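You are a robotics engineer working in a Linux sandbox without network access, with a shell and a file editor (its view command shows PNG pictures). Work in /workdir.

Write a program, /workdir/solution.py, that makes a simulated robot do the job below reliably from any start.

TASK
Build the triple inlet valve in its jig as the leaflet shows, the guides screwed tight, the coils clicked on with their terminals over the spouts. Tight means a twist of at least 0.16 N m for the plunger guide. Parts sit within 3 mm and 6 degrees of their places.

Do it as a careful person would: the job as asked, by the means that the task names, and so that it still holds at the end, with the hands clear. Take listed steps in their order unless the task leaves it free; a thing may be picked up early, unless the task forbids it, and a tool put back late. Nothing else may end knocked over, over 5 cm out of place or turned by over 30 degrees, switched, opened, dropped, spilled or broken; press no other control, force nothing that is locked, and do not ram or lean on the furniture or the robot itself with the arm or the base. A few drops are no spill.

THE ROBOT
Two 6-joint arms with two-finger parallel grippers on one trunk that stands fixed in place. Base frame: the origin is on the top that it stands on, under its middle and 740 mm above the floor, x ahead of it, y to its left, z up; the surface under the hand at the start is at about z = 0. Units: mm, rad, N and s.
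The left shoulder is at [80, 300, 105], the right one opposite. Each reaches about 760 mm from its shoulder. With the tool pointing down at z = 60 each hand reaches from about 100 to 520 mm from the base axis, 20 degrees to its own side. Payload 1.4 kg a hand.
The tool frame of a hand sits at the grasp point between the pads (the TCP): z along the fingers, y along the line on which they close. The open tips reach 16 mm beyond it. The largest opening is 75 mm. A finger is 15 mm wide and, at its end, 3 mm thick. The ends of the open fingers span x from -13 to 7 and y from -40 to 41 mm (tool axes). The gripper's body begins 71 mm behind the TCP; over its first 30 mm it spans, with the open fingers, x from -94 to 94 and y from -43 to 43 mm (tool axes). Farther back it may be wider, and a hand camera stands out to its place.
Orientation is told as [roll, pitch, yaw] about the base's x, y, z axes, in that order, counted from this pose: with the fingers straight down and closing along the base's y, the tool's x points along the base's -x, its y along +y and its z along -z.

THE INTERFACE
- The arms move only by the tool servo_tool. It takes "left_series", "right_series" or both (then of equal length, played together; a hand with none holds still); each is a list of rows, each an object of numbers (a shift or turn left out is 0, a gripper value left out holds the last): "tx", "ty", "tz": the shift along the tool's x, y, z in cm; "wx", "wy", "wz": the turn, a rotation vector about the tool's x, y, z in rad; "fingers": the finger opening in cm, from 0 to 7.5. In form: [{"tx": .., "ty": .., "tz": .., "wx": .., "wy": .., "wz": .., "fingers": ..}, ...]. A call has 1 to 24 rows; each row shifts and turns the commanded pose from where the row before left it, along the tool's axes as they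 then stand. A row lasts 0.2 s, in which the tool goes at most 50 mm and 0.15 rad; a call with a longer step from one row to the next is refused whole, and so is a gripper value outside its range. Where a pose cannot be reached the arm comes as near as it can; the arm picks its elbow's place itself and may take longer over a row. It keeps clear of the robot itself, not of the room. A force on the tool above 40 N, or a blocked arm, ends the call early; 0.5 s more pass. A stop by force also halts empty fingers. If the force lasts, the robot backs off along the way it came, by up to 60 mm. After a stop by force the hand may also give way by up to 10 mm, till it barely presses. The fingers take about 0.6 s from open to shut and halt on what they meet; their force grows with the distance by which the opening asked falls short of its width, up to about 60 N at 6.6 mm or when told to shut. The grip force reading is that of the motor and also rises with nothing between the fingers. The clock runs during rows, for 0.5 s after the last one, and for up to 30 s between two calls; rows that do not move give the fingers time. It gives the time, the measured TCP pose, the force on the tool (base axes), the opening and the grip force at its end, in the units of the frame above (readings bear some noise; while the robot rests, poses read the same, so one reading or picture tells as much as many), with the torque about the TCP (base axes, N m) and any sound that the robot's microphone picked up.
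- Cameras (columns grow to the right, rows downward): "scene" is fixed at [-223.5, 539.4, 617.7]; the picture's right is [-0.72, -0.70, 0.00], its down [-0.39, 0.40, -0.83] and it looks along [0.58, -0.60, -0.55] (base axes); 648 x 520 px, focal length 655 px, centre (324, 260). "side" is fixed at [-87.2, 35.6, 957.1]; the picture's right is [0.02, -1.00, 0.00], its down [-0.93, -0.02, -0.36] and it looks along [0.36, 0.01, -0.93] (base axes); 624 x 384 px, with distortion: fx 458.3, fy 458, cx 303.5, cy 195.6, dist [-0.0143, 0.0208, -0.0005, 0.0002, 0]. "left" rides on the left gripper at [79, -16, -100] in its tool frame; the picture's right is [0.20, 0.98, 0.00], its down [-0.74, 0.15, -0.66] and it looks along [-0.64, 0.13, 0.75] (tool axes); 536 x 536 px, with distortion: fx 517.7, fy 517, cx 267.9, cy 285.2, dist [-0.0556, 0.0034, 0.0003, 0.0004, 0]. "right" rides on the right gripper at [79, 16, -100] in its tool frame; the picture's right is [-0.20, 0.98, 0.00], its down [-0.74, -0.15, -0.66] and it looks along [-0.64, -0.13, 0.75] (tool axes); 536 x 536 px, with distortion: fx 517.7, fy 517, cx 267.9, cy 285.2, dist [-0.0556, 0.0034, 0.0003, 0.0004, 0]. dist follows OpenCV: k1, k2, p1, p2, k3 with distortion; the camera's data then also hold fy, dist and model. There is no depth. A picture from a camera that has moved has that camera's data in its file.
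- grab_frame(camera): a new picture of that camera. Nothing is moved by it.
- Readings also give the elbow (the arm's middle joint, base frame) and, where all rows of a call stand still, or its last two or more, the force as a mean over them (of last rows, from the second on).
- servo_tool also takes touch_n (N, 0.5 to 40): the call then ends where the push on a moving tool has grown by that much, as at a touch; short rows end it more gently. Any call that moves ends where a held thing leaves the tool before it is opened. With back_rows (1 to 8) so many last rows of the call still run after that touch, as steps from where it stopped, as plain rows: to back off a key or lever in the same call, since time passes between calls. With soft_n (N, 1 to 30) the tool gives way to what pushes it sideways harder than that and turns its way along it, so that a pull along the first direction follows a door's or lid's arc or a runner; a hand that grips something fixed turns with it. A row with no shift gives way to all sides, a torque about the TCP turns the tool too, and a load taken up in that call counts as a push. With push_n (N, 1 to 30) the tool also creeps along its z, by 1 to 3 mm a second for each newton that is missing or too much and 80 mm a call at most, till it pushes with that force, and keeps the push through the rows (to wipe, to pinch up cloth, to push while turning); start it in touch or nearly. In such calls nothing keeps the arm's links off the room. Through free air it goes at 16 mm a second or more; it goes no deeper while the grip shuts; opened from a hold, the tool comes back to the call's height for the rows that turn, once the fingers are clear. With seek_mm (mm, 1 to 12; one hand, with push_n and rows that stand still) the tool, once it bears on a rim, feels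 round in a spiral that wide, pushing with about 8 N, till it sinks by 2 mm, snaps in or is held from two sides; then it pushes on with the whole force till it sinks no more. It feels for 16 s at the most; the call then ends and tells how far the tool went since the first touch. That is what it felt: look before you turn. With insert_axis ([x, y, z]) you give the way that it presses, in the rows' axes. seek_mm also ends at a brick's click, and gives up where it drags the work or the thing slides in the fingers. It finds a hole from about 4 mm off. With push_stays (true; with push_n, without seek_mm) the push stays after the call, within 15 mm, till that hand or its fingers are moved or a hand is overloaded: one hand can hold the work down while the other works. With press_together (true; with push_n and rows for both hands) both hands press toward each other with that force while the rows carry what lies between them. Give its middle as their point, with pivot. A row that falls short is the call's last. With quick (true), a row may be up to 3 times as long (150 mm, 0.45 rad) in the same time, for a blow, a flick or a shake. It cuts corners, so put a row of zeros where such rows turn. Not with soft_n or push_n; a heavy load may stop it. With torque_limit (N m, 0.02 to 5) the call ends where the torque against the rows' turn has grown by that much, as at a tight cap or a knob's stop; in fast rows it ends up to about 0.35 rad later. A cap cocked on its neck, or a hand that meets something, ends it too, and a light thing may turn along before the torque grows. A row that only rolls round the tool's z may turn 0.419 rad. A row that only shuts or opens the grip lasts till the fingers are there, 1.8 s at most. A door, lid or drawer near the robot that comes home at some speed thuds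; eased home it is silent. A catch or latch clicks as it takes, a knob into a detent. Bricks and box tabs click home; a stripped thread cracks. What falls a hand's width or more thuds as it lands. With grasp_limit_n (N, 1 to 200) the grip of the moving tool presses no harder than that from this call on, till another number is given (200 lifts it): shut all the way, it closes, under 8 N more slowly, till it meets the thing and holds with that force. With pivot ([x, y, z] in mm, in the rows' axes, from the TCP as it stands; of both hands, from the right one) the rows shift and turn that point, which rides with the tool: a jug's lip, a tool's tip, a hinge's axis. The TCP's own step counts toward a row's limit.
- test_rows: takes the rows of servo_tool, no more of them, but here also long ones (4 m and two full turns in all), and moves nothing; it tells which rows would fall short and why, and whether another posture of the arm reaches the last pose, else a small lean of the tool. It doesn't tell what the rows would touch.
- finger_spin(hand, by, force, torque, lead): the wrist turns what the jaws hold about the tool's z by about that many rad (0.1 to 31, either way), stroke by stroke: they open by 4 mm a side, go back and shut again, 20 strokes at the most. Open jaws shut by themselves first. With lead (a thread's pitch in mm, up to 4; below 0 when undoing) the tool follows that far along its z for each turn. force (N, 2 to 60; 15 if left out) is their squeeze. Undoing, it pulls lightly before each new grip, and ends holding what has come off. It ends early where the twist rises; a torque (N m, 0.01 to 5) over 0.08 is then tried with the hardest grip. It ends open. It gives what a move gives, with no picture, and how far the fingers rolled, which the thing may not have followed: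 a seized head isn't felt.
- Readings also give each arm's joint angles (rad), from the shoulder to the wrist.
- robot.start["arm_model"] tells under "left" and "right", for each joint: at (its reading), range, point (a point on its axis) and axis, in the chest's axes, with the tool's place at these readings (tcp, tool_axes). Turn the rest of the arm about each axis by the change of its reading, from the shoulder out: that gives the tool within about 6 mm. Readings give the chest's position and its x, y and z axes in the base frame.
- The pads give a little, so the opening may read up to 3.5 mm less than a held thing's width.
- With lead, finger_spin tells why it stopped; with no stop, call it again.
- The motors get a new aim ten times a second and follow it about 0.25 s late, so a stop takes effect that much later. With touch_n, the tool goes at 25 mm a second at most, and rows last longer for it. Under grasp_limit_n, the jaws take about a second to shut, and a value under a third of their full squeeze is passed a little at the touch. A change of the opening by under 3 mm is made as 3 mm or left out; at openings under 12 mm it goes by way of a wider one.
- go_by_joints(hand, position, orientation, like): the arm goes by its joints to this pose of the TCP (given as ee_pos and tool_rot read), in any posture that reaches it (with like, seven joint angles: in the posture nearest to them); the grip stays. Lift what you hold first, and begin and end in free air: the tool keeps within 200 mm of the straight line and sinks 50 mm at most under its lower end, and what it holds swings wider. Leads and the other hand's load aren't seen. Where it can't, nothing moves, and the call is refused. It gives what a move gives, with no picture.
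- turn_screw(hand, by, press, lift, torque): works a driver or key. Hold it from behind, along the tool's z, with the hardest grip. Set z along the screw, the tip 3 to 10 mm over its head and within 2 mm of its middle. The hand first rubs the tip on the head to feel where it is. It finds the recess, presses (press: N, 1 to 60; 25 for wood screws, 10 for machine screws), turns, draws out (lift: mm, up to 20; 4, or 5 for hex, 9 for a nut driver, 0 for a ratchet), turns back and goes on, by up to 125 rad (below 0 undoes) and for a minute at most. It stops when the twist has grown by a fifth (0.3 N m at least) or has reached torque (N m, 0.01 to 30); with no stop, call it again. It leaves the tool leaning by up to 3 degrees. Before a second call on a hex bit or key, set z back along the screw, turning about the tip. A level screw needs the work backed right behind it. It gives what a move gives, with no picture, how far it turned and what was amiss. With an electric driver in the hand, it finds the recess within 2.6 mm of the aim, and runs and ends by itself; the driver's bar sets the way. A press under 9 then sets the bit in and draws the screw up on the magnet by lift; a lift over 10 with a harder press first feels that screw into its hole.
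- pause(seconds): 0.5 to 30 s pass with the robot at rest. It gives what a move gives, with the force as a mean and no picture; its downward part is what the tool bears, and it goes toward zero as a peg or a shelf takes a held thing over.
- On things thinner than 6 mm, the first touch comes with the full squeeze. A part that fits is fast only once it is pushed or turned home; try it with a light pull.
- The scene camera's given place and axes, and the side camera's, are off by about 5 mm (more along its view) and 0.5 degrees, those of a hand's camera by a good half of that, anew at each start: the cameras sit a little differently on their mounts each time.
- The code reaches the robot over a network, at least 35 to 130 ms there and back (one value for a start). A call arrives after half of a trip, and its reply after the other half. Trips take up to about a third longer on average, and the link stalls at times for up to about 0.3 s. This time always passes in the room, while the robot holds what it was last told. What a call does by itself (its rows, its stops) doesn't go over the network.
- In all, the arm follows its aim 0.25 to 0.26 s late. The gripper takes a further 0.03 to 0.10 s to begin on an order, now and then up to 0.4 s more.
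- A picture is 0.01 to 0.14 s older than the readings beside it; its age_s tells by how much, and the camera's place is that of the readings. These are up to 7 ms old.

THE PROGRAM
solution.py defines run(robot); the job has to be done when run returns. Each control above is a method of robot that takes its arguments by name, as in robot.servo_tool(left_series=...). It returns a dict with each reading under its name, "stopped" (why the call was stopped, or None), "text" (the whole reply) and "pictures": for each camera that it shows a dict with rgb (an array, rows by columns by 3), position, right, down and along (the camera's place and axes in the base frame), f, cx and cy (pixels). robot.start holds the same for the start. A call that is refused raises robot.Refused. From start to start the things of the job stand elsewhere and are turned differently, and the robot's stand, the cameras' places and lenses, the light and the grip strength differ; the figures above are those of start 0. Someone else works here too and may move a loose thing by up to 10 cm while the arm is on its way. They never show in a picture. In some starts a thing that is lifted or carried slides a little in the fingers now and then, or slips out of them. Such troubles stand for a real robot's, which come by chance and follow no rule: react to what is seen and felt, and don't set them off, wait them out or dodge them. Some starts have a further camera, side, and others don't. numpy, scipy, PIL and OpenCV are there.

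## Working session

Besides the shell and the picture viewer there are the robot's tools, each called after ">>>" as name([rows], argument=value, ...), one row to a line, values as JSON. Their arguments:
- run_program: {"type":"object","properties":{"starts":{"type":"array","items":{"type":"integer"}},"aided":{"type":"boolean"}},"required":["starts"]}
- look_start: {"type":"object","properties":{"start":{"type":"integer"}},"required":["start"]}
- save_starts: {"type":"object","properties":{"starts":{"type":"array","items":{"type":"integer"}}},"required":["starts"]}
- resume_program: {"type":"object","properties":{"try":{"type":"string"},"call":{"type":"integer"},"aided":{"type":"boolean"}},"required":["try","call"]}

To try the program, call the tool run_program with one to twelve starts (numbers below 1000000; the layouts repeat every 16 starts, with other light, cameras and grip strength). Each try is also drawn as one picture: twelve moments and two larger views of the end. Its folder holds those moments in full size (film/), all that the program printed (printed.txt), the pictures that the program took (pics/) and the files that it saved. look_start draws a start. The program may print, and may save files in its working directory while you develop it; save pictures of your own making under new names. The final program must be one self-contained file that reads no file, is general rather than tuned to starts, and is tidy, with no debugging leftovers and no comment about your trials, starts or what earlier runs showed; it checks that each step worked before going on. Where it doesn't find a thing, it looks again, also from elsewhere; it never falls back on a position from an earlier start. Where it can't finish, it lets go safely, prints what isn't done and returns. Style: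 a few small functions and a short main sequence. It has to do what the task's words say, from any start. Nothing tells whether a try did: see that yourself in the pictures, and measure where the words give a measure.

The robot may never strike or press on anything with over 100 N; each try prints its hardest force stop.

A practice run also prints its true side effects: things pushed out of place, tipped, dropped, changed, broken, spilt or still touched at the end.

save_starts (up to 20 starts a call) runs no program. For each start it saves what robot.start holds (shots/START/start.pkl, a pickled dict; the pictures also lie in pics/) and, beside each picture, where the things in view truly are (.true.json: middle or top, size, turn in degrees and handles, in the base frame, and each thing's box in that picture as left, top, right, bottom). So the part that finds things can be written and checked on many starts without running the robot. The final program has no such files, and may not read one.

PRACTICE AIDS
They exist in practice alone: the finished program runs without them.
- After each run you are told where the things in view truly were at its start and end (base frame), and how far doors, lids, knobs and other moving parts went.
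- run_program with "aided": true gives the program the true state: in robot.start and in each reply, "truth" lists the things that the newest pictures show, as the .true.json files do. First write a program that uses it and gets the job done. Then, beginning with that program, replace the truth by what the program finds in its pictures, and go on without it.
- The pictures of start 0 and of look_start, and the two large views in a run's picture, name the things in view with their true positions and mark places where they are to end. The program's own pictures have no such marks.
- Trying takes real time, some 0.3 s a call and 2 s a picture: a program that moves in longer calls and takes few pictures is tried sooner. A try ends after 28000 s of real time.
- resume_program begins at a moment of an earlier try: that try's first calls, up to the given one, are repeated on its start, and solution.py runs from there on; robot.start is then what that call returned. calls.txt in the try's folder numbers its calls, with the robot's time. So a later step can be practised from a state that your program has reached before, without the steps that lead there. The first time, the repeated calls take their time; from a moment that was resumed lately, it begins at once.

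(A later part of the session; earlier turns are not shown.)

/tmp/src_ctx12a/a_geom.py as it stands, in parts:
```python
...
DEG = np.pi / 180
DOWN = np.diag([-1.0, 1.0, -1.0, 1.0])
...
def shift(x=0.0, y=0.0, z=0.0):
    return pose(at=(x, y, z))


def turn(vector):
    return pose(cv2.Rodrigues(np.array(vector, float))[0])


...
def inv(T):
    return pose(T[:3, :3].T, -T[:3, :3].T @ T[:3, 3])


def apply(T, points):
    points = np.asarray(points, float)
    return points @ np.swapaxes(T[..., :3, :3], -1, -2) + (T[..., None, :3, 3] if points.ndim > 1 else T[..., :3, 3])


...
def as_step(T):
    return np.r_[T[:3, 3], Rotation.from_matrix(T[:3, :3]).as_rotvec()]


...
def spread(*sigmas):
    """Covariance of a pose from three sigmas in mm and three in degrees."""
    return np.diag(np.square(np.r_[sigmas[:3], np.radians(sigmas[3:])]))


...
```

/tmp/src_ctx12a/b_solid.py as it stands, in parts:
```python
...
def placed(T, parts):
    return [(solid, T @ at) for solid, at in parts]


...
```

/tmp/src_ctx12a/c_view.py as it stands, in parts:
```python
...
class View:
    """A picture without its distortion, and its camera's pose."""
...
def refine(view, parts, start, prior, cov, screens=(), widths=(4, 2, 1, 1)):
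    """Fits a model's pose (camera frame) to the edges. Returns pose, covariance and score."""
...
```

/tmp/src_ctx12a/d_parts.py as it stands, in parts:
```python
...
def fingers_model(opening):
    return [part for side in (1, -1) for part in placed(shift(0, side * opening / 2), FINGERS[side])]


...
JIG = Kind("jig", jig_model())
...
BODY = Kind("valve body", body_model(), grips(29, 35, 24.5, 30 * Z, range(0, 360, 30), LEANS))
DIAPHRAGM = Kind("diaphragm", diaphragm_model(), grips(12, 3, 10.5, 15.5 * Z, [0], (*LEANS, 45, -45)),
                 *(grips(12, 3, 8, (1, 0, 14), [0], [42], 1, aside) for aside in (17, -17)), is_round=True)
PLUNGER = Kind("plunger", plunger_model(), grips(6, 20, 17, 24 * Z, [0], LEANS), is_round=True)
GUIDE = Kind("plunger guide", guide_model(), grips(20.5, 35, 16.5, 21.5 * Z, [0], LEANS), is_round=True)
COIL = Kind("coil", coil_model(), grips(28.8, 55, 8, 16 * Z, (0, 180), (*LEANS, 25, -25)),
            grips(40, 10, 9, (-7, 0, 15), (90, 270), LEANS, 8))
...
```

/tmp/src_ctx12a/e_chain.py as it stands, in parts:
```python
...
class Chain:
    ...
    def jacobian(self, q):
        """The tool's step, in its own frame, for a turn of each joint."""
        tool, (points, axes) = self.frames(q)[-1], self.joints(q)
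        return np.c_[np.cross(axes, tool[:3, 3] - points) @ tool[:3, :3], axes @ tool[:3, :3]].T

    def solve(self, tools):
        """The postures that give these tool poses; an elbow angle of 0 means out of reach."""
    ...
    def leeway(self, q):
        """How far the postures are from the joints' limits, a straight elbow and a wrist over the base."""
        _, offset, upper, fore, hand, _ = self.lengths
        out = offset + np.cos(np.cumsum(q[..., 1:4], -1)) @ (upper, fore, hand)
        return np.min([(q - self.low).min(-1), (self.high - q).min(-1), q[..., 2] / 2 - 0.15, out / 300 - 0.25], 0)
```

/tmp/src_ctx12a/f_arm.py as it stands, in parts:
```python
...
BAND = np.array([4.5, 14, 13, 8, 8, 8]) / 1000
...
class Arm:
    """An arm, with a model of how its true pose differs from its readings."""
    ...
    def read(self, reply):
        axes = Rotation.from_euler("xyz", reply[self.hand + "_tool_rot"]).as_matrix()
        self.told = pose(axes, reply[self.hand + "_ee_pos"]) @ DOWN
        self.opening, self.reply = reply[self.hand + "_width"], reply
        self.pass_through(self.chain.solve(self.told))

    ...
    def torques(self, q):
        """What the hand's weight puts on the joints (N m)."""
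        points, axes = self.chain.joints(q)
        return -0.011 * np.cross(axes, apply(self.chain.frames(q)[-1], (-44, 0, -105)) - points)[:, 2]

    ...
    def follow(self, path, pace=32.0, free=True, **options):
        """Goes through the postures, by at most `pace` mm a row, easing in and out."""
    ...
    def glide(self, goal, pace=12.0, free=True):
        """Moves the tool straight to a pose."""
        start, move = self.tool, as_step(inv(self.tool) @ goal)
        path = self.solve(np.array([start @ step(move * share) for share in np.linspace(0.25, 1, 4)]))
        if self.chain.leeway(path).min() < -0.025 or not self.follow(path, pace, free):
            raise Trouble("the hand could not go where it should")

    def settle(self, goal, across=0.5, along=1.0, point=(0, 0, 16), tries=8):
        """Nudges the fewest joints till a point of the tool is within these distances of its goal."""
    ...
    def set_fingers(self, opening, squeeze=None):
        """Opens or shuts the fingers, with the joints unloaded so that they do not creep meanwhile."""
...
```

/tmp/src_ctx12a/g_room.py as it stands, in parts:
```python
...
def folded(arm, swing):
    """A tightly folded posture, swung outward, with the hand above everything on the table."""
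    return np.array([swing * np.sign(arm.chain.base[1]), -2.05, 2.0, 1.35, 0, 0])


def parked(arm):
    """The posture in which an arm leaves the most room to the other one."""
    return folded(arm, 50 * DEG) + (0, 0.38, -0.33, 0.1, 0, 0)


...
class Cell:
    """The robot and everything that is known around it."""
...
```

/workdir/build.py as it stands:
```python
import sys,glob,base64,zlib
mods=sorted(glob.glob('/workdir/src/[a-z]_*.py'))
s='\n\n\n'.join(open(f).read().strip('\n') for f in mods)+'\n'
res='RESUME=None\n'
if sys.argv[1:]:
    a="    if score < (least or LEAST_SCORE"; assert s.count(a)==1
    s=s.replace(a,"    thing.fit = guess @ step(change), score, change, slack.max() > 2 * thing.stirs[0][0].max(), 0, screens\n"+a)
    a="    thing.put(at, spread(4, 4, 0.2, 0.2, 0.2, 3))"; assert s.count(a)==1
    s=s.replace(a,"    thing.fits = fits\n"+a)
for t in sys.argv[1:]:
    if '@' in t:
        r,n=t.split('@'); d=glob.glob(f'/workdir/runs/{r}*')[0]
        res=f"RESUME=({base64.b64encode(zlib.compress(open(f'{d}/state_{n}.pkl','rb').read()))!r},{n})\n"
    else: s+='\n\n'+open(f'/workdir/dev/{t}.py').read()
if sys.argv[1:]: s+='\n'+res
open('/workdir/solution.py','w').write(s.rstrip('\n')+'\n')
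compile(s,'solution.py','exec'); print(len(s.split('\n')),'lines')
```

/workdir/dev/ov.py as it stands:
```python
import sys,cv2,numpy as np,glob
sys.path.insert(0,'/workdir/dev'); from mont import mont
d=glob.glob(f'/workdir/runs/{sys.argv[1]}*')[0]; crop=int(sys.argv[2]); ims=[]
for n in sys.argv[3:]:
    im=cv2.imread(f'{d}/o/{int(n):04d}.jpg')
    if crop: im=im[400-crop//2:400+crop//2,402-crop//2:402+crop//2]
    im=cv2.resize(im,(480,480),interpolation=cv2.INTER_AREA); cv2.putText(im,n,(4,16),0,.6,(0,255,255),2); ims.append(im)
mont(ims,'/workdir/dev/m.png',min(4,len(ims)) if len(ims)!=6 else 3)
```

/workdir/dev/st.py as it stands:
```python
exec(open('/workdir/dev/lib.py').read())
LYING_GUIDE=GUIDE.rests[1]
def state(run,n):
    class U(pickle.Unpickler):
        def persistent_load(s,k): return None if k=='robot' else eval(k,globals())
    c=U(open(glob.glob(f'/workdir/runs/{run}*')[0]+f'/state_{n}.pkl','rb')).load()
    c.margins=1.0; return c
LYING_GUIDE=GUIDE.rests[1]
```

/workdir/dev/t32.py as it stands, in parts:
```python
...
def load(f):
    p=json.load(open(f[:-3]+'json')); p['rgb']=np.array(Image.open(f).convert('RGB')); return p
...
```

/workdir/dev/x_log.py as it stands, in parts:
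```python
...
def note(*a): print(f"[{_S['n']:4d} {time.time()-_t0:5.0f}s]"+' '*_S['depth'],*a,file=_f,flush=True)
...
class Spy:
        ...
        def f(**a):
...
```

View /workdir/dev/m.png

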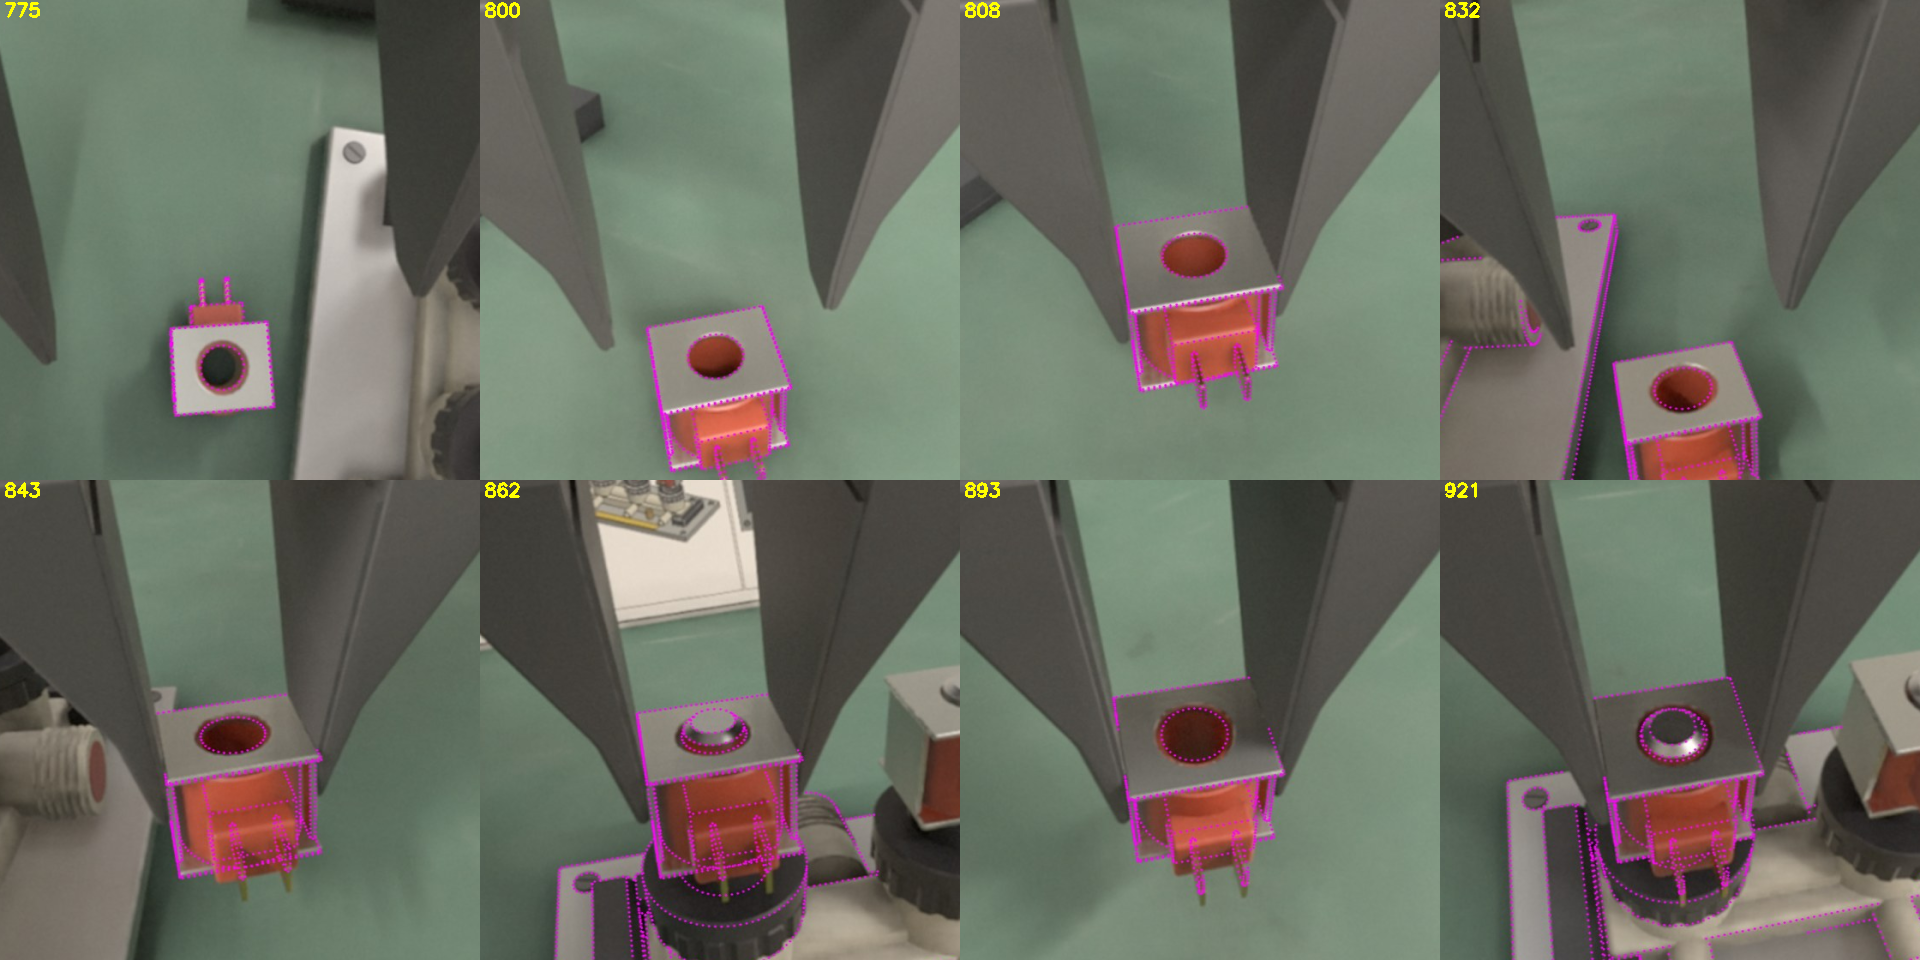

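```bash
cd /workdir && cat > dev/t52.py <<'E'
import glob,re,sys
import numpy as np
for run in sys.argv[1:]:
  rows=[]
  for d in sorted(glob.glob(f'/workdir/runs/{run}_*')):
    L=open(d+'/log.txt').read().split('\n'); on=False
    for i,l in enumerate(L):
        if re.search(r'insert \w+ 35',l): on=True; offs=[]; n=0
        elif on and 'offset' in l: offs.append(re.search(r'\[([^\]]*)\] yaw',l)[1].split()); 
        elif on and 'settle' in l: n+=int(l.split()[-1])
        elif on and ('let_go' in l or 'TROUBLE' in l): on=False; rows.append(f"{float(offs[-1][2]):.1f}"+(f'({d[-3:]},{n})' if float(offs[-1][2])>1.5 or n>16 else ''))
  print(run,' '.join(rows))
E
python3 dev/t52.py 046 047 049 050 056; python3 dev/ov.py 056_start657 0 644 660 662 669
```

```text
046 -0.3 -0.1 -0.1 -0.2 0.1 1.2 -0.2 -0.3 0.0 -0.0 0.3(380,26) 0.8 0.1 1.1 0.1 -0.2 -0.1 0.9 0.3 1.5(383,10) 0.5 -0.2 0.5 0.1 0.8 0.1 0.1 0.8 0.4 0.4 -1.3 0.2 0.5
047 0.0 0.1 0.4 1.9(449,32) 0.1 0.5 0.5 4.2(450,96) 1.2(450,64) 0.0 -0.8 0.0 0.4 0.4 0.1 0.1 -0.4 0.2(453,32) -0.2 -0.2 0.0 0.7 -0.3 0.0 0.9 0.3 1.0 -0.3 -0.2 -0.1 -0.0 0.7 -0.0 0.0 0.0 0.4 0.2
049 -0.4 1.0 -0.1 0.2 -0.4 -0.4 -0.7 0.7 0.7 -0.1 0.2 0.3(463,27) 0.9 -0.8 -0.2 0.4 -0.1(465,18) -0.2(465,32) -0.0 0.1(466,21) -0.0 0.2 -0.2 -0.1 -0.1 0.0 -0.1 -0.2 0.2 0.1 -0.1 0.2 -0.2(470,32) 0.7 -0.1 0.8
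050 -0.1 -0.0 -0.3 -0.1 0.5 0.1 -0.2 -0.2 0.9 -0.3 1.2 0.3 0.9 0.2 -0.1(477,23) -0.1 -0.3 -0.2(478,18) 0.2 -0.2 -0.1 -0.2 -0.2 0.0 -0.4 -0.1 0.3 0.1 0.1 0.1 0.4 -0.2 -0.1
056 -0.2 -0.3 -0.1 -0.2 0.8 -0.0 0.4 0.0 0.3 -0.0 1.2(653,32) 0.1 -0.1 0.8 0.4 0.0 -0.2 0.5 0.8 0.6 -0.1 0.1 3.9(657,32) 0.1 0.2 -0.1 -0.2 -0.5 -0.3 -0.0 1.3(664,32) -0.1 -0.1 -0.2
```

View /workdir/dev/m.png

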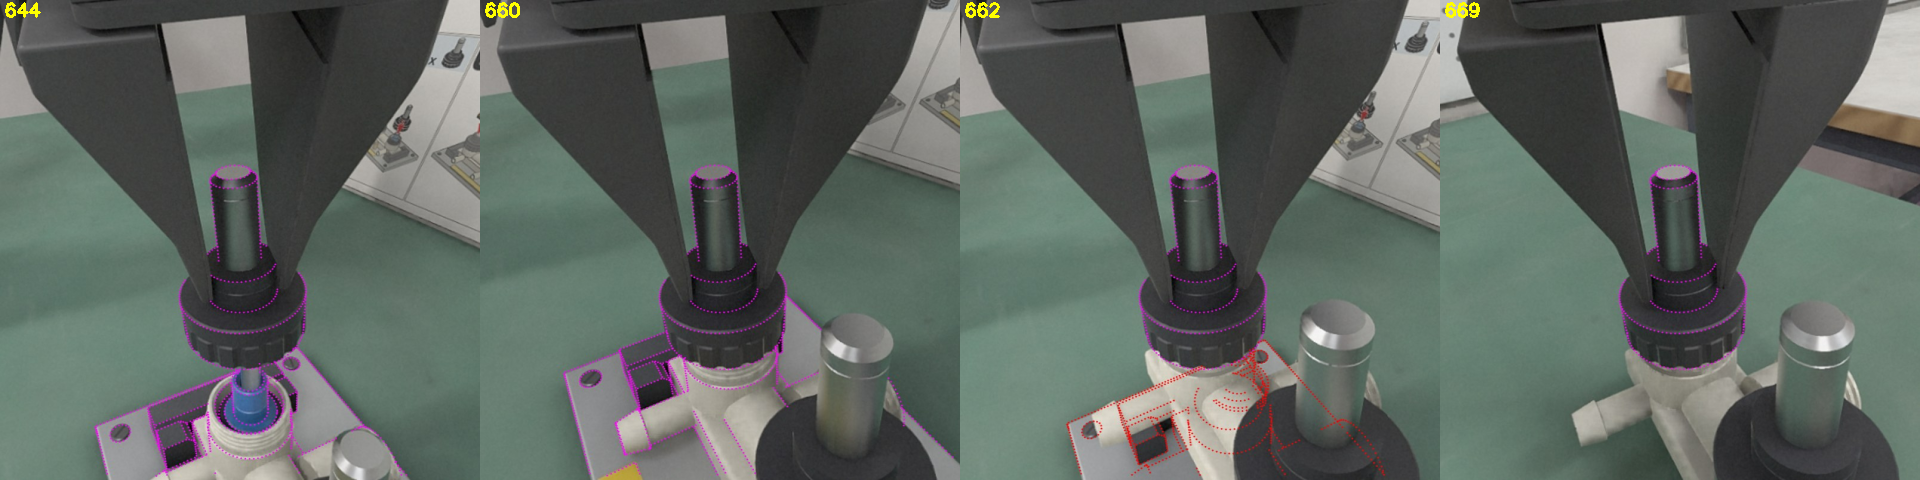

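```bash
cd /workdir && cat src/e_chain.py | sed -n 1,60p; cat > dev/t53.py <<'E'
exec(open('/workdir/dev/st.py').read())
import os,re
c=state('056_start657',569)
for run in ('046','047','049','050','056'):
  for d in sorted(glob.glob(f'/workdir/runs/{run}_*')):
    L=open(d+'/log.txt').read().split('\n'); on=False
    for i,l in enumerate(L):
        m=re.search(r'insert (\w+) ([\d.]+)',l)
        if m and 'TROUBLE' not in l: on=True; offs=[]; n=0; pic=None; kind=m[2]; hand=m[1]; sets=[]
        elif on and 'offset' in l: offs.append(re.search(r'\[([^\]]*)\] yaw',l)[1].split())
        elif on and 'see' in l and '*' in l and n==0: pic=int(re.search(r'\[ *(\d+)',l)[1])
        elif on and 'settle' in l: n+=int(l.split()[-1])
        elif on and ('let_go' in l or 'TROUBLE' in l or 'click' in l):
            on=False
            if n>=26 and os.path.exists(f'{d}/o/{pic:04d}.pkl'):
                T=pickle.load(open(f'{d}/o/{pic:04d}.pkl','rb'))['tool']; arm=c.arms[hand=='right']; q=arm.chain.solve(T)
                J=arm.chain.jacobian(q)*np.array([1,1,1,200,200,200])[:,None]
                print(d[-12:],kind,hand,n,'h',offs[-1][2],'q',q,'leeway %.2f'%arm.chain.leeway(q),'smin %.0f'%np.linalg.svd(J)[1][-1],T[:3,3].round())
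E
python3 dev/t53.py
```

```text
# ---------------------------------------------------------------- arm geometry

class Chain:
    """An arm's links. Angles: swing, shoulder, elbow and wrist pitch (downward), wrist tilt, roll."""
    AXES = np.array([Z, Y, Y, Y, Z, X])

    def __init__(self, start, hand):
        told, used = start["arm_model"][hand], [0, 1, 3, 4, 5, 6]
        chest = pose(np.transpose(start["chest axes"]), start["chest position"])
        points, axes = apply(chest, told["point"])[used], np.array(told["axis"])[used] @ chest[:3, :3].T
        tool = chest @ pose(Rotation.from_matrix(np.transpose(told["tool_axes"])).as_matrix(), told["tcp"])
        wrist = points[5] + axes[5] * (axes[5] @ (points[4] - points[5]))
        self.base = np.r_[points[0, :2], points[1, 2]]
        self.lengths = np.r_[0, norm(np.diff([self.base, *points[1:4], wrist], axis=0)), 0]
        self.tool = pose(np.c_[-Z, Y, X]) @ shift(*-apply(inv(tool), wrist))
        q = self.solve(tool)
        senses = np.sign(np.sum(self.joints(q)[1] * axes, 1))[:, None]
        self.low, self.high = np.sort(q[:, None] + senses * (told["range"] - np.c_[told["at"]])[used]).T

    def frames(self, q):
        """The frames of the six links and of the tool, for an array of postures."""
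        found = [shift(*self.base)]
        for length, axis, angles in zip(self.lengths, self.AXES, np.moveaxis(q, -1, 0)):
            found.append(found[-1] @ shift(length) @ turns(axis, angles))
        return found[1:] + [found[-1] @ self.tool]

    def joints(self, q):
        """A point on each joint's axis, and its direction."""
        links = np.array(self.frames(q)[:6])
        return links[:, :3, 3], np.einsum("jab,jb->ja", links[:, :3, :3], self.AXES)

    def jacobian(self, q):
        """The tool's step, in its own frame, for a turn of each joint."""
        tool, (points, axes) = self.frames(q)[-1], self.joints(q)
        return np.c_[np.cross(axes, tool[:3, 3] - points) @ tool[:3, :3], axes @ tool[:3, :3]].T

    def solve(self, tools):
        """The postures that give these tool poses; an elbow angle of 0 means out of reach."""
        flange = tools @ inv(self.tool)
        x, y, z = np.moveaxis(flange[..., :3, 3] - self.base, -1, 0)
        _, offset, upper, fore, hand, _ = self.lengths
        swing = np.arctan2(y, x)
        R = turns(Z, -swing) @ flange
        pitch = np.arctan2(-R[..., 2, 0], R[..., 0, 0])
        out, down = np.hypot(x, y) - offset - hand * np.cos(pitch), -z - hand * np.sin(pitch)
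        elbow = np.arccos(np.clip((out ** 2 + down ** 2 - upper ** 2 - fore ** 2) / (2 * upper * fore), -1, 1))
        shoulder = np.arctan2(down, out) - np.arctan2(fore * np.sin(elbow), upper + fore * np.cos(elbow))
        return np.stack([swing, shoulder, elbow, pitch - shoulder - elbow, np.arcsin(R[..., 1, 0].clip(-1, 1)),
                         np.arctan2(-R[..., 1, 2], R[..., 1, 1])], -1)

    def leeway(self, q):
        """How far the postures are from the joints' limits, a straight elbow and a wrist over the base."""
        _, offset, upper, fore, hand, _ = self.lengths
        out = offset + np.cos(np.cumsum(q[..., 1:4], -1)) @ (upper, fore, hand)
        return np.min([(q - self.low).min(-1), (self.high - q).min(-1), q[..., 2] / 2 - 0.15, out / 300 - 0.25], 0)


046_start380 35 left 26 h 0.28 q [-1.03 -0.97  0.85  1.35 -0.01  0.03] leeway 0.27 smin 52 [296. -95. 111.]
046_start381 8 left 28 h 4.31 q [-1.05 -0.9   0.89  1.25 -0.    0.01] leeway 0.29 smin 53 [ 294. -112.   72.]
046_start383 26 right 29 h 0.99 q [ 1.12 -1.36  1.49  1.31 -0.31 -2.02] leeway 0.04 smin 77 [303.  -1. 117.]
046_start383 26 right 32 h 1.32 q [ 0.99 -1.03  0.93  1.48 -0.29  0.97] leeway 0.29 smin 57 [306.  51. 113.]
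046_start387 12 left 32 h 0.94 q [-0.88 -0.9   0.98  1.44 -0.15 -1.94] leeway 0.12 smin 57 [305. -98.  60.]
047_start449 35 right 32 h 1.91 q [ 0.99 -1.27  1.27  1.4   0.   -0.05] leeway 0.38 smin 77 [255.  -9. 114.]
047_start450 35 right 96 h 4.19 q [ 1.05 -1.06  0.98  1.48 -0.01  0.04] leeway 0.29 smin 62 [257.  45. 111.]
047_start450 35 right 64 h 1.23 q [ 1.07 -1.06  0.98  1.57  0.13 -0.97] leeway 0.21 smin 62 [260.  41. 111.]
047_start450 26 right 48 h 0.81 q [ 0.88 -1.16  1.14  1.59  0.    0.91] leeway 0.18 smin 73 [257.  -9. 110.]
047_start451 8 left 26 h -0.6 q [-1.28 -0.72  0.67  1.52  0.32  1.87] leeway 0.18 smin 40 [ 294. -158.   77.]
047_start453 35 right 32 h 0.19 q [ 0.95 -0.92  0.76  1.56  0.01 -0.06] leeway 0.21 smin 50 [310.  45. 112.]
047_start456 8 right 54 h -0.14 q [ 1.28 -0.83  0.89  0.85  0.18 -0.22] leeway 0.30 smin 51 [205. 245.  69.]
047_start457 8 right 32 h 0.26 q [ 0.96 -0.91  0.89  1.42  0.   -0.08] leeway 0.30 smin 56 [309.  51.  74.]
049_start461 8 left 26 h 0.83 q [-1.06 -0.91  0.91  1.22  0.01  0.01] leeway 0.31 smin 54 [ 294. -112.   71.]
049_start463 35 right 27 h 0.28 q [ 0.96 -0.91  0.74  1.57  0.   -0.06] leeway 0.21 smin 49 [307.  50. 112.]
049_start464 26 right 32 h 0.82 q [ 0.9  -1.12  1.08  1.61 -0.01  0.92] leeway 0.16 smin 70 [258.   2. 113.]
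049_start465 35 right 32 h -0.19 q [ 1.11 -1.04  0.96  1.29  0.06 -0.17] leeway 0.33 smin 58 [259. 103. 111.]
049_start470 35 right 32 h -0.23 q [ 0.96 -1.1   1.02  1.3   0.03 -0.08] leeway 0.36 smin 61 [308.  54. 118.]
050_start480 26 right 32 h 0.68 q [ 0.9  -1.15  1.11  1.6  -0.    0.93] leeway 0.18 smin 72 [256.  -1. 114.]
056_start651 26 right 29 h 27.47 q [ 1.02 -1.56  1.7   1.01 -0.6   0.88] leeway 0.70 smin 76 [295. -43. 113.]
056_start651 26 left 40 h 0.05 q [-0.94 -0.99  0.88  1.56  0.15 -0.9 ] leeway 0.21 smin 56 [298. -44. 110.]
056_start653 35 right 32 h 1.23 q [ 0.89 -1.12  1.08  1.44  0.03 -0.11] leeway 0.34 smin 68 [302.  -2. 109.]
056_start655 26 right 54 h 0.73 q [ 1.13 -1.61  1.84  1.12 -0.46 -2.06] leeway 0.00 smin 81 [295. -56. 115.]
056_start656 9.2 right 27 h -0.76 q [ 0.89 -1.24  1.34  1.48 -0.01  0.12] leeway 0.29 smin 84 [253. -55.  89.]
056_start657 35 right 32 h 3.92 q [ 1.12 -1.04  0.96  1.32  0.06 -0.18] leeway 0.33 smin 58 [251.  99. 110.]
056_start659 26 right 38 h 1.14 q [ 0.73 -1.56  1.61  1.27 -0.24  0.73] leeway 0.50 smin 90 [ 292. -105.  114.]
056_start664 35 right 32 h 1.31 q [ 1.29 -0.91  0.79  1.17  0.    0.  ] leeway 0.25 smin 47 [200. 195. 112.]
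056_start680 8 left 36 h 1.36 q [ 0.66 -1.68  2.2   1.51 -0.51 -0.78] leeway 0.26 smin 93 [199. 272.  74.]
```

```bash
cd /workdir && cat > dev/t54.py <<'E'
exec(open('/workdir/dev/st.py').read())
import os,re
def load(f):
    p=pickle.load(open(f,'rb')); p['pic']['rgb']=cv2.imdecode(p['pic']['rgb'],1); return p,View(p['pic'])
K={k.name:k for k in (JIG,BODY,GUIDE,DIAPHRAGM,PLUNGER,COIL)}
for run,ns in (('056_start657',(644,660)),):
  for n in ns:
    p,v=load(f'runs/{run}/o/{n:04d}.pkl'); F={f[0]:f[3] for f in p['fits']}
    scr=placed(inv(p['mount']),fingers_model(p['opening']))+placed(F['plunger guide'],GUIDE.parts)+placed(F['valve body']@shift(0,0,26),GUIDE.parts)
    out={}
    for name in ('valve body','jig','plunger guide'):
        T=F[name]; s=scr if name!='plunger guide' else scr[:2]
        if name=='jig': s=s+placed(F['valve body'],BODY.parts)
        best_=max((refine(v,K[name].parts,T@shift(z=dz),T,spread(3,3,4,3,3,3),s,(3,2,1.5,1,1)) for dz in (-3,0,2,4)),key=lambda r:r[2])
        out[name]=best_[0]; ch=as_step(inv(T)@best_[0]); print(n,name,'%.2f'%best_[2],ch[:3],np.degrees(ch[3:]))
    print('  guide in body',(inv(out['valve body'])@out['plunger guide'])[:3,3],'body in jig',as_step(inv(out['jig'])@out['valve body'])*[1,1,1,57,57,57])
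E
python3 dev/t54.py; awk '/insert right 35/{n++} n>=1' runs/047_start450/log.txt | grep -E "offset|glide|settle|insert|let_go|see valve" | awk '/insert right 35/{n++} n==2' | tail -42 | head -30| cut -c1-130 | sed 's/^\[ *\([0-9]*\) *[0-9]*s\] */\1 /'
```

```text
644 valve body 0.66 [-0.46 -0.49  0.77] [-0.17 -0.19 -0.36]
644 jig 0.76 [ 0.11 -0.06  0.14] [-0.06  0.15  0.11]
644 plunger guide 0.63 [-0.01 -0.01 -0.06] [-0.15 -0.01  0.  ]
  guide in body [-0.09 55.08 68.26] body in jig [-0.84 -1.5   9.25 -0.06 -0.49 -1.29]
660 valve body 0.60 [ 0.39  0.49 -0.97] [0.84 0.   0.38]
660 jig 0.78 [-0.05  0.11  0.19] [-0.32  0.07 -0.05]
660 plunger guide 0.63 [ 0.03  0.06 -0.03] [ 0.   -0.07 -0.  ]
  guide in body [-0.69 55.56 36.31] body in jig [ 0.42 -0.54  7.24  1.3  -0.21 -0.4 ]
1070 glide [259.  47.  82.] err (0.2 0.2 2.4 -0.1 -0.6 0.1) F [0.5, 3.0, 1.0]
1070 offset [0.38 0.2  2.37] yaw 0.1
1071 glide [259.  47.  79.] err (-0.0 0.4 3.5 -0.1 -0.4 0.0) F [1.8, 1.8, 1.7]
1071 offset [0.14 0.34 1.07] yaw 0.0
1072 glide [259.  47.  77.] err (-0.0 0.4 5.8 0.1 -0.5 0.0) F [1.2, 3.5, 4.4]
1072 offset [0.21 0.44 0.85] yaw 0.0
1073 see valve bod ok s=0.74  (-0.3 0.2 -0.2 0.0 0.1 0.2)
1073 offset [0.23 0.13 0.92] yaw -0.2
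1077 let_go right 35.65
1079 glide [257.  48. 117.] err (-1.9 -1.3 -2.9 -0.2 0.2 0.0) F [-0.7, -3.6, -2.5]
1080 see valve bod ok s=0.71  (0.1 0.2 -0.1 -0.0 0.0 0.1)
1080 offset [0.15 0.02 0.01] yaw -0.0
1091 glide [  43. -130.   47.] err (-0.5 2.8 1.5 0.1 0.1 0.3) F [0.2, 0.7, 1.1]
1094 glide [  43. -130.   25.] err (-0.2 1.5 -0.0 0.2 0.1 0.2) F [-0.5, -0.4, 0.9]
1097 settle (-0.7 2.3 -0.4 0.5 0.2 0.3) -> (-0.4 0.1 -0.0 -0.1 0.1 -0.2) 2
1100 glide [  43. -130.   60.] err (-0.4 1.0 -3.4 0.4 -0.0 -0.1) F [-0.2, 2.5, -3.1]
1101 insert left 26
1107 see valve bod ok s=0.70  (0.1 0.2 -0.1 0.0 0.0 0.1)
1109 glide [260. 102. 113.] err (-1.5 1.5 -0.5 0.4 0.3 0.0) F [0.0, -1.0, 1.1]
1110 see valve bod ok s=0.73  (-0.1 -0.2 -0.1 -0.0 0.0 -0.0)
1110 offset [-1.4   2.13 29.51] yaw -0.0
1114 settle (-1.4 2.1 1.0 0.3 0.4 -0.0) -> (-0.2 0.2 0.8 -0.1 0.1 1.1) 4
1115 see valve bod ok s=0.73  (0.1 0.0 -0.2 0.0 0.0 -0.1)
1115 offset [-0.24  0.33 29.33] yaw 1.1
1117 glide [260. 102. 107.] err (-0.2 1.1 1.3 0.0 0.1 0.0) F [-0.2, -0.9, 1.1]
1117 offset [-0.27  1.15 24.29] yaw 0.0
1119 glide [260. 102.  99.] err (-0.4 0.1 -0.0 0.0 0.1 -0.2) F [1.1, 0.2, 1.5]
1119 offset [-0.42  0.12 14.96] yaw -0.2
1121 glide [260. 102.  91.] err (-0.2 0.1 0.8 -0.1 -0.0 -0.1) F [-0.4, -0.4, 1.6]
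1121 offset [-0.18  0.05  7.81] yaw -0.1
```

```bash
cd /workdir && cat > dev/t55.py <<'E'
exec(open('/workdir/dev/st.py').read())
import os
for run in ('056_start657','056_start653','056_start664','056_start650','056_start658'):
  ns=sorted(int(f[6:-4]) for f in os.listdir('runs/'+run) if f.startswith('state_'))
  for n in ns[6::3]:
    c=state(run,n); print(run[-3:],n,' | '.join(' '.join(f'{a:.1f}/{b:.1f}' for a,b in zip(*(arm.lead/BAND))) for arm in c.arms))
E
python3 dev/t55.py; sed -n '617,622p' runs/056_start657/calls.txt | cut -c1-400
```

```text
657 298 -1.8/1.5 -1.3/0.3 -0.7/0.4 0.0/0.9 -0.2/0.4 -0.7/0.5 | -0.8/1.2 -0.8/0.6 -0.5/1.2 -1.7/0.2 -0.8/0.9 -0.8/0.9
657 456 -1.9/1.3 -1.2/0.3 -0.8/0.6 -0.3/1.1 -0.3/0.2 -0.6/0.4 | -1.0/0.9 -0.6/0.5 -0.1/0.5 -1.1/0.2 -0.9/0.9 -1.0/0.7
653 269 -0.8/0.3 -0.7/0.6 -0.9/0.5 -0.5/0.5 -0.8/1.1 -1.0/0.6 | -0.5/1.1 -0.8/1.0 -1.3/-0.0 0.2/1.5 -0.8/0.9 -0.7/1.0
653 421 -0.8/0.3 -0.7/0.6 -0.9/0.5 -0.5/0.5 -0.8/1.1 -1.0/0.6 | -1.5/1.0 -0.7/1.0 -1.6/-0.3 0.9/1.8 0.1/0.9 -0.9/0.6
653 710 -0.5/0.8 -0.8/0.6 -1.1/0.4 -0.8/0.7 -0.8/0.6 -0.5/0.9 | -0.3/1.8 -0.7/0.7 -1.7/-0.2 -0.3/1.0 -0.2/1.3 -2.1/-0.5
653 869 -0.7/1.3 -1.0/0.6 -1.0/0.5 -0.3/0.9 -0.9/0.7 -0.9/0.4 | -0.7/0.7 0.8/1.9 -2.2/-1.2 -0.4/1.2 -1.1/0.3 -1.5/0.1
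664 431 -2.0/-0.7 -0.2/0.7 -2.0/-0.3 -0.0/1.9 -0.6/0.6 -1.2/0.4 | -1.4/1.2 -0.8/0.9 -1.0/0.3 -1.0/0.9 -1.1/0.7 -0.9/0.5
664 626 -1.5/-0.4 -0.3/0.8 -1.3/0.5 -0.9/0.7 -0.3/0.6 -0.9/0.2 | -1.0/1.9 -1.1/1.2 -1.7/0.4 -0.4/1.3 -1.3/0.5 -0.2/1.0
650 290 -1.2/1.4 -0.7/0.9 -1.1/0.6 -0.4/0.8 -0.8/1.1 -0.5/0.6 | -0.8/1.0 -0.6/1.1 -1.5/-0.2 0.0/0.9 -0.9/0.5 -0.9/0.8
650 444 -1.2/1.4 -0.7/0.9 -1.1/0.6 -0.4/0.8 -0.8/1.1 -0.5/0.6 | -2.4/0.5 -0.8/1.0 -1.1/0.6 -1.2/0.5 -0.7/1.0 -2.2/1.2
650 645 0.2/1.7 -0.9/0.5 -1.2/0.2 -0.7/0.8 -0.9/1.2 -0.5/0.8 | -1.2/1.0 -0.9/0.7 -0.3/0.6 -0.8/0.1 -1.3/1.0 -1.6/0.3
650 770 0.4/1.9 -1.2/0.5 -0.8/0.6 -0.6/-0.1 -0.6/0.9 -0.8/0.6 | -0.7/1.8 -0.9/0.7 -1.7/-0.1 -0.4/1.5 -0.9/1.1 -1.3/0.4
658 296 -1.9/1.7 -1.1/0.4 0.2/1.5 -1.6/-0.0 -1.0/0.1 -1.1/0.7 | -1.5/0.7 -0.8/0.7 -1.1/0.6 -0.7/1.5 -0.5/1.5 -1.1/0.6
658 436 -1.8/1.5 -1.2/0.4 0.1/1.1 -0.9/-0.2 -1.0/0.3 -1.8/0.2 | -1.6/0.7 -0.7/0.3 -0.6/0.4 -0.5/1.0 -0.7/1.2 -1.1/0.5
658 600 -0.5/1.1 -0.6/0.3 -1.1/0.8 -0.9/1.4 -0.5/1.0 -1.0/0.2 | -1.6/0.7 -0.7/0.3 -0.6/0.4 -0.5/1.0 -0.7/1.2 -1.1/0.5
658 770 -1.1/1.0 -1.3/0.3 -0.4/1.0 -0.8/0.6 -1.0/0.6 -0.5/0.6 | -1.6/0.7 -0.7/0.3 -0.6/0.4 -0.5/1.0 -0.7/1.2 -1.1/0.5
617 1170.2 s grab_frame
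618 1171.8 s servo_tool
619 1172.9 s servo_tool
620 1174.0 s servo_tool
621 1175.2 s servo_tool
622 1176.3 s servo_tool
```

```bash
cd /workdir && cat > dev/x_lead.py <<'E'
def learn_v1(self,ways):
    lag=(self.chain.solve(self.command)-self.q).clip(-3.5*BAND,3.5*BAND)
    moved=self.q-self.q_before
    ways=np.where(abs(moved)>0.0012,moved,ways)
    rows=np.array([ways<0,ways>0]); miss=((lag-self.lead)*rows).sum(0)
    self.lead+=miss*(0.35+0.15*rows)
learn_v0=Arm.learn_lead
_send=Arm.send; DATA=[]
def send(self,postures,*a,**k):
    self.q_before=self.q; r=_send(self,postures,*a,**k)
    DATA.append((self.hand,self.q_before,np.array(postures),self.q,self.chain.solve(self.command),self.lead.copy(),self.torques(self.q),self.reply[self.hand+'_force'])); return r
Arm.send=send
def run(robot):
  try:
    cell=Cell(Spy(robot)); out=[]; rng=np.random.default_rng(1)
    for arm in cell.arms: arm.follow([folded(arm,0)],42); arm.follow([parked(arm)],42)
    trials=[(rng.uniform(200,310),rng.uniform(-110,60),rng.uniform(150,380),rng.uniform(150,420),rng.uniform(-0.6,0.6)) for _ in range(5)]
    for arm in cell.arms:
      s=np.sign(arm.chain.base[1]); arm.set_fingers(20)
      for name,f in (('v0',learn_v0),('v1',learn_v1)):
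        Arm.learn_lead=f; arm.lead=np.outer((-0.8,0.8),BAND)
        for x,y,x2,y2,yaw in trials:
            A=shift(x2,s*y2,150)@turn(Z*np.arctan2(s*y2-s*300,x2-80))@DOWN
            arm.follow([arm.solve(A)]); arm.glide(shift(z=-40)@A); arm.glide(A)
            T=shift(x,s*y,118)@turn(Z*(np.arctan2(s*y-s*300,x-80)+yaw))@DOWN@turn(Y*-10*DEG)
            if arm.chain.leeway(arm.solve(shift(z=12)@T))<0.05: continue
            arm.follow([arm.solve(shift(z=12)@T)]); arm.glide(shift(z=2)@T); n=_S['n']
            arm.settle(T,0.4); n=_S['n']-n; e=[]
            for h in (-6,-14,-22):
                arm.glide(shift(z=h)@T,4,free=False); e.append(apply(arm.tool,16*Z)-apply(shift(z=h)@T,16*Z))
            arm.glide(shift(z=20)@T,9)
            out.append((name,arm.hand,n,np.array(e)))
      arm.follow([arm.solve(shift(200,s*300,200)@DOWN)]); arm.follow([parked(arm)],42)
    pickle.dump((out,DATA),open('lead.pkl','wb'))
  except Exception: note(traceback.format_exc()); print('CRASH'); pickle.dump((out,DATA),open('lead.pkl','wb'))
E
python3 build.py x_log x_lead
```

```text
2085 lines
```

>>> run_program(starts=[657,653,450,449,465,470], aided=true)

```text
start 657: the program ran to its end; ended at 586 s after 267 calls; force stops 0; side effects: none; picture: runs/057_start657/film.png
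truly, at the start (base frame, mm): valve body middle [213.0, 341.0, 17.0], turned 176.0 degrees; diaphragm middle [160.0, 54.0, 10.0], turned 157.0 degrees; plunger middle [225.0, -115.0, 20.0], turned -90.0 degrees; diaphragm middle [161.0, 191.0, 10.0], turned 148.0 degrees; plunger middle [265.0, -115.0, 20.0], turned -90.0 degrees; diaphragm middle [346.0, 209.0, 10.0], turned 108.0 degrees; plunger middle [305.0, -115.0, 20.0], turned -90.0 degrees; plunger guide middle [253.0, -305.0, 14.0], turned 159.0 degrees; coil middle [424.0, -236.0, 12.0], turned 140.0 degrees; plunger guide middle [358.0, -185.0, 14.0], turned -86.0 degrees; coil middle [380.0, -74.0, 12.0], turned -40.0 degrees; plunger guide middle [409.0, 20.0, 14.0], turned 10.0 degrees; coil middle [58.0, -123.0, 12.0], turned 149.0 degrees; leaflet middle [569.0, 158.0, 133.0], turned -82.0 degrees
truly, at the end (base frame, mm): valve body middle [213.0, 341.0, 17.0], turned 176.0 degrees; diaphragm middle [160.0, 54.0, 10.0], turned 157.0 degrees; diaphragm middle [161.0, 191.0, 10.0], turned 148.0 degrees; diaphragm middle [346.0, 209.0, 10.0], turned 108.0 degrees; plunger guide middle [253.0, -305.0, 14.0], turned 159.0 degrees; coil middle [424.0, -236.0, 12.0], turned 140.0 degrees; plunger guide middle [358.0, -185.0, 14.0], turned -86.0 degrees; coil middle [380.0, -74.0, 12.0], turned -40.0 degrees; plunger guide middle [409.0, 20.0, 14.0], turned 10.0 degrees; coil middle [58.0, -123.0, 12.0], turned 149.0 degrees

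start 653: the program ran to its end; ended at 603 s after 283 calls; force stops 0; side effects: none; picture: runs/057_start653/film.png
truly, at the start (base frame, mm): valve body middle [164.0, -84.0, 17.0], turned 139.0 degrees; diaphragm middle [306.0, 86.0, 10.0], turned -129.0 degrees; diaphragm middle [379.0, 308.0, 10.0], turned -48.0 degrees; diaphragm middle [459.0, -143.0, 10.0], turned 169.0 degrees; plunger guide middle [575.0, -315.0, 14.0], turned -26.0 degrees; coil middle [458.0, -309.0, 12.0], turned 98.0 degrees; plunger guide middle [381.0, -69.0, 14.0], turned 156.0 degrees; coil middle [279.0, -284.0, 12.0], turned -90.0 degrees; plunger guide middle [307.0, -435.0, 14.0], turned 156.0 degrees; coil middle [453.0, -189.0, 12.0], turned -91.0 degrees; leaflet middle [618.0, -20.0, 133.0], turned -94.0 degrees
truly, at the end (base frame, mm): valve body middle [164.0, -84.0, 17.0], turned 139.0 degrees; diaphragm middle [306.0, 86.0, 10.0], turned -129.0 degrees; diaphragm middle [379.0, 308.0, 10.0], turned -48.0 degrees; diaphragm middle [459.0, -143.0, 10.0], turned 169.0 degrees; plunger guide middle [575.0, -315.0, 14.0], turned -26.0 degrees; coil middle [458.0, -309.0, 12.0], turned 98.0 degrees; plunger guide middle [381.0, -69.0, 14.0], turned 156.0 degrees; coil middle [279.0, -284.0, 12.0], turned -90.0 degrees; plunger guide middle [307.0, -435.0, 14.0], turned 156.0 degrees; coil middle [453.0, -189.0, 12.0], turned -91.0 degrees

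start 450: the program ran to its end; ended at 602 s after 276 calls; force stops 0; side effects: none; picture: runs/057_start450/film.png
truly, at the start (base frame, mm): valve body middle [423.0, 353.0, 17.0], turned -105.0 degrees; diaphragm middle [283.0, 233.0, 10.0], turned 108.0 degrees; plunger middle [225.0, -115.0, 20.0], turned -90.0 degrees; diaphragm middle [403.0, 176.0, 10.0], turned 159.0 degrees; plunger middle [265.0, -115.0, 20.0], turned -90.0 degrees; diaphragm middle [96.0, 35.0, 10.0], turned -30.0 degrees; plunger middle [305.0, -115.0, 20.0], turned -90.0 degrees; plunger guide middle [376.0, -94.0, 14.0], turned 155.0 degrees; coil middle [148.0, -60.0, 12.0], turned -132.0 degrees; plunger guide middle [182.0, 97.0, 14.0], turned 102.0 degrees; coil middle [36.0, -130.0, 12.0], turned -119.0 degrees; plunger guide middle [348.0, -340.0, 14.0], turned 142.0 degrees; coil middle [456.0, -48.0, 12.0], turned -155.0 degrees; leaflet middle [619.0, 65.0, 133.0], turned -91.0 degrees
truly, at the end (base frame, mm): valve body middle [423.0, 353.0, 17.0], turned -105.0 degrees; diaphragm middle [283.0, 233.0, 10.0], turned 108.0 degrees; diaphragm middle [403.0, 176.0, 10.0], turned 159.0 degrees; diaphragm middle [96.0, 35.0, 10.0], turned -30.0 degrees; plunger guide middle [376.0, -94.0, 14.0], turned 155.0 degrees; coil middle [148.0, -60.0, 12.0], turned -132.0 degrees; plunger guide middle [182.0, 97.0, 14.0], turned 102.0 degrees; coil middle [36.0, -130.0, 12.0], turned -119.0 degrees; plunger guide middle [348.0, -340.0, 14.0], turned 142.0 degrees; coil middle [456.0, -48.0, 12.0], turned -155.0 degrees

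start 449: the program ran to its end; ended at 626 s after 286 calls; force stops 0; side effects: none; picture: runs/057_start449/film.png
truly, at the start (base frame, mm): valve body middle [213.0, 341.0, 17.0], turned 176.0 degrees; diaphragm middle [160.0, 54.0, 10.0], turned 157.0 degrees; plunger middle [225.0, -115.0, 20.0], turned -90.0 degrees; diaphragm middle [161.0, 191.0, 10.0], turned 148.0 degrees; plunger middle [265.0, -115.0, 20.0], turned -90.0 degrees; diaphragm middle [346.0, 209.0, 10.0], turned 108.0 degrees; plunger middle [305.0, -115.0, 20.0], turned -90.0 degrees; plunger guide middle [253.0, -305.0, 14.0], turned 159.0 degrees; coil middle [424.0, -236.0, 12.0], turned 140.0 degrees; plunger guide middle [358.0, -185.0, 14.0], turned -86.0 degrees; coil middle [380.0, -74.0, 12.0], turned -40.0 degrees; plunger guide middle [409.0, 20.0, 14.0], turned 10.0 degrees; coil middle [58.0, -123.0, 12.0], turned 149.0 degrees; leaflet middle [569.0, 158.0, 133.0], turned -82.0 degrees
truly, at the end (base frame, mm): valve body middle [213.0, 341.0, 17.0], turned 176.0 degrees; diaphragm middle [160.0, 54.0, 10.0], turned 157.0 degrees; diaphragm middle [161.0, 191.0, 10.0], turned 148.0 degrees; diaphragm middle [346.0, 209.0, 10.0], turned 108.0 degrees; plunger guide middle [253.0, -305.0, 14.0], turned 159.0 degrees; coil middle [424.0, -236.0, 12.0], turned 140.0 degrees; plunger guide middle [358.0, -185.0, 14.0], turned -86.0 degrees; coil middle [380.0, -74.0, 12.0], turned -40.0 degrees; plunger guide middle [409.0, 20.0, 14.0], turned 10.0 degrees; coil middle [58.0, -123.0, 12.0], turned 149.0 degrees

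start 465: the program ran to its end; ended at 639 s after 288 calls; force stops 0; side effects: none; picture: runs/057_start465/film.png
truly, at the start (base frame, mm): valve body middle [213.0, 341.0, 17.0], turned 176.0 degrees; diaphragm middle [160.0, 54.0, 10.0], turned 157.0 degrees; plunger middle [225.0, -115.0, 20.0], turned -90.0 degrees; diaphragm middle [161.0, 191.0, 10.0], turned 148.0 degrees; plunger middle [265.0, -115.0, 20.0], turned -90.0 degrees; diaphragm middle [346.0, 209.0, 10.0], turned 108.0 degrees; plunger middle [305.0, -115.0, 20.0], turned -90.0 degrees; plunger guide middle [253.0, -305.0, 14.0], turned 159.0 degrees; coil middle [424.0, -236.0, 12.0], turned 140.0 degrees; plunger guide middle [358.0, -185.0, 14.0], turned -86.0 degrees; coil middle [380.0, -74.0, 12.0], turned -40.0 degrees; plunger guide middle [409.0, 20.0, 14.0], turned 10.0 degrees; coil middle [58.0, -123.0, 12.0], turned 149.0 degrees; leaflet middle [569.0, 158.0, 133.0], turned -82.0 degrees
truly, at the end (base frame, mm): valve body middle [213.0, 341.0, 17.0], turned 176.0 degrees; diaphragm middle [160.0, 54.0, 10.0], turned 157.0 degrees; diaphragm middle [161.0, 191.0, 10.0], turned 148.0 degrees; diaphragm middle [346.0, 209.0, 10.0], turned 108.0 degrees; plunger guide middle [253.0, -305.0, 14.0], turned 159.0 degrees; coil middle [424.0, -236.0, 12.0], turned 140.0 degrees; plunger guide middle [358.0, -185.0, 14.0], turned -86.0 degrees; coil middle [380.0, -74.0, 12.0], turned -40.0 degrees; plunger guide middle [409.0, 20.0, 14.0], turned 10.0 degrees; coil middle [58.0, -123.0, 12.0], turned 149.0 degrees

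start 470: the program ran to its end; ended at 617 s after 291 calls; force stops 0; side effects: none; picture: runs/057_start470/film.png
truly, at the start (base frame, mm): valve body middle [175.0, -53.0, 17.0], turned 170.0 degrees; diaphragm middle [403.0, 264.0, 10.0], turned -165.0 degrees; diaphragm middle [360.0, 390.0, 10.0], turned 50.0 degrees; diaphragm middle [353.0, 170.0, 10.0], turned -50.0 degrees; plunger guide middle [343.0, -400.0, 14.0], turned 151.0 degrees; coil middle [139.0, -364.0, 12.0], turned -85.0 degrees; plunger guide middle [439.0, -24.0, 14.0], turned -63.0 degrees; coil middle [355.0, -292.0, 12.0], turned 99.0 degrees; plunger guide middle [466.0, -190.0, 14.0], turned -43.0 degrees; coil middle [322.0, -235.0, 12.0], turned 158.0 degrees; leaflet middle [641.0, -58.0, 133.0], turned -98.0 degrees
truly, at the end (base frame, mm): valve body middle [175.0, -53.0, 17.0], turned 170.0 degrees; diaphragm middle [403.0, 264.0, 10.0], turned -165.0 degrees; diaphragm middle [360.0, 390.0, 10.0], turned 50.0 degrees; plunger middle [315.0, -165.0, 20.0], turned -90.0 degrees; diaphragm middle [353.0, 170.0, 10.0], turned -50.0 degrees; plunger middle [355.0, -165.0, 20.0], turned -90.0 degrees; plunger guide middle [343.0, -400.0, 14.0], turned 151.0 degrees; coil middle [139.0, -364.0, 12.0], turned -85.0 degrees; plunger guide middle [439.0, -24.0, 14.0], turned -63.0 degrees; coil middle [355.0, -292.0, 12.0], turned 99.0 degrees; plunger guide middle [466.0, -190.0, 14.0], turned -43.0 degrees; coil middle [322.0, -235.0, 12.0], turned 158.0 degrees
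```

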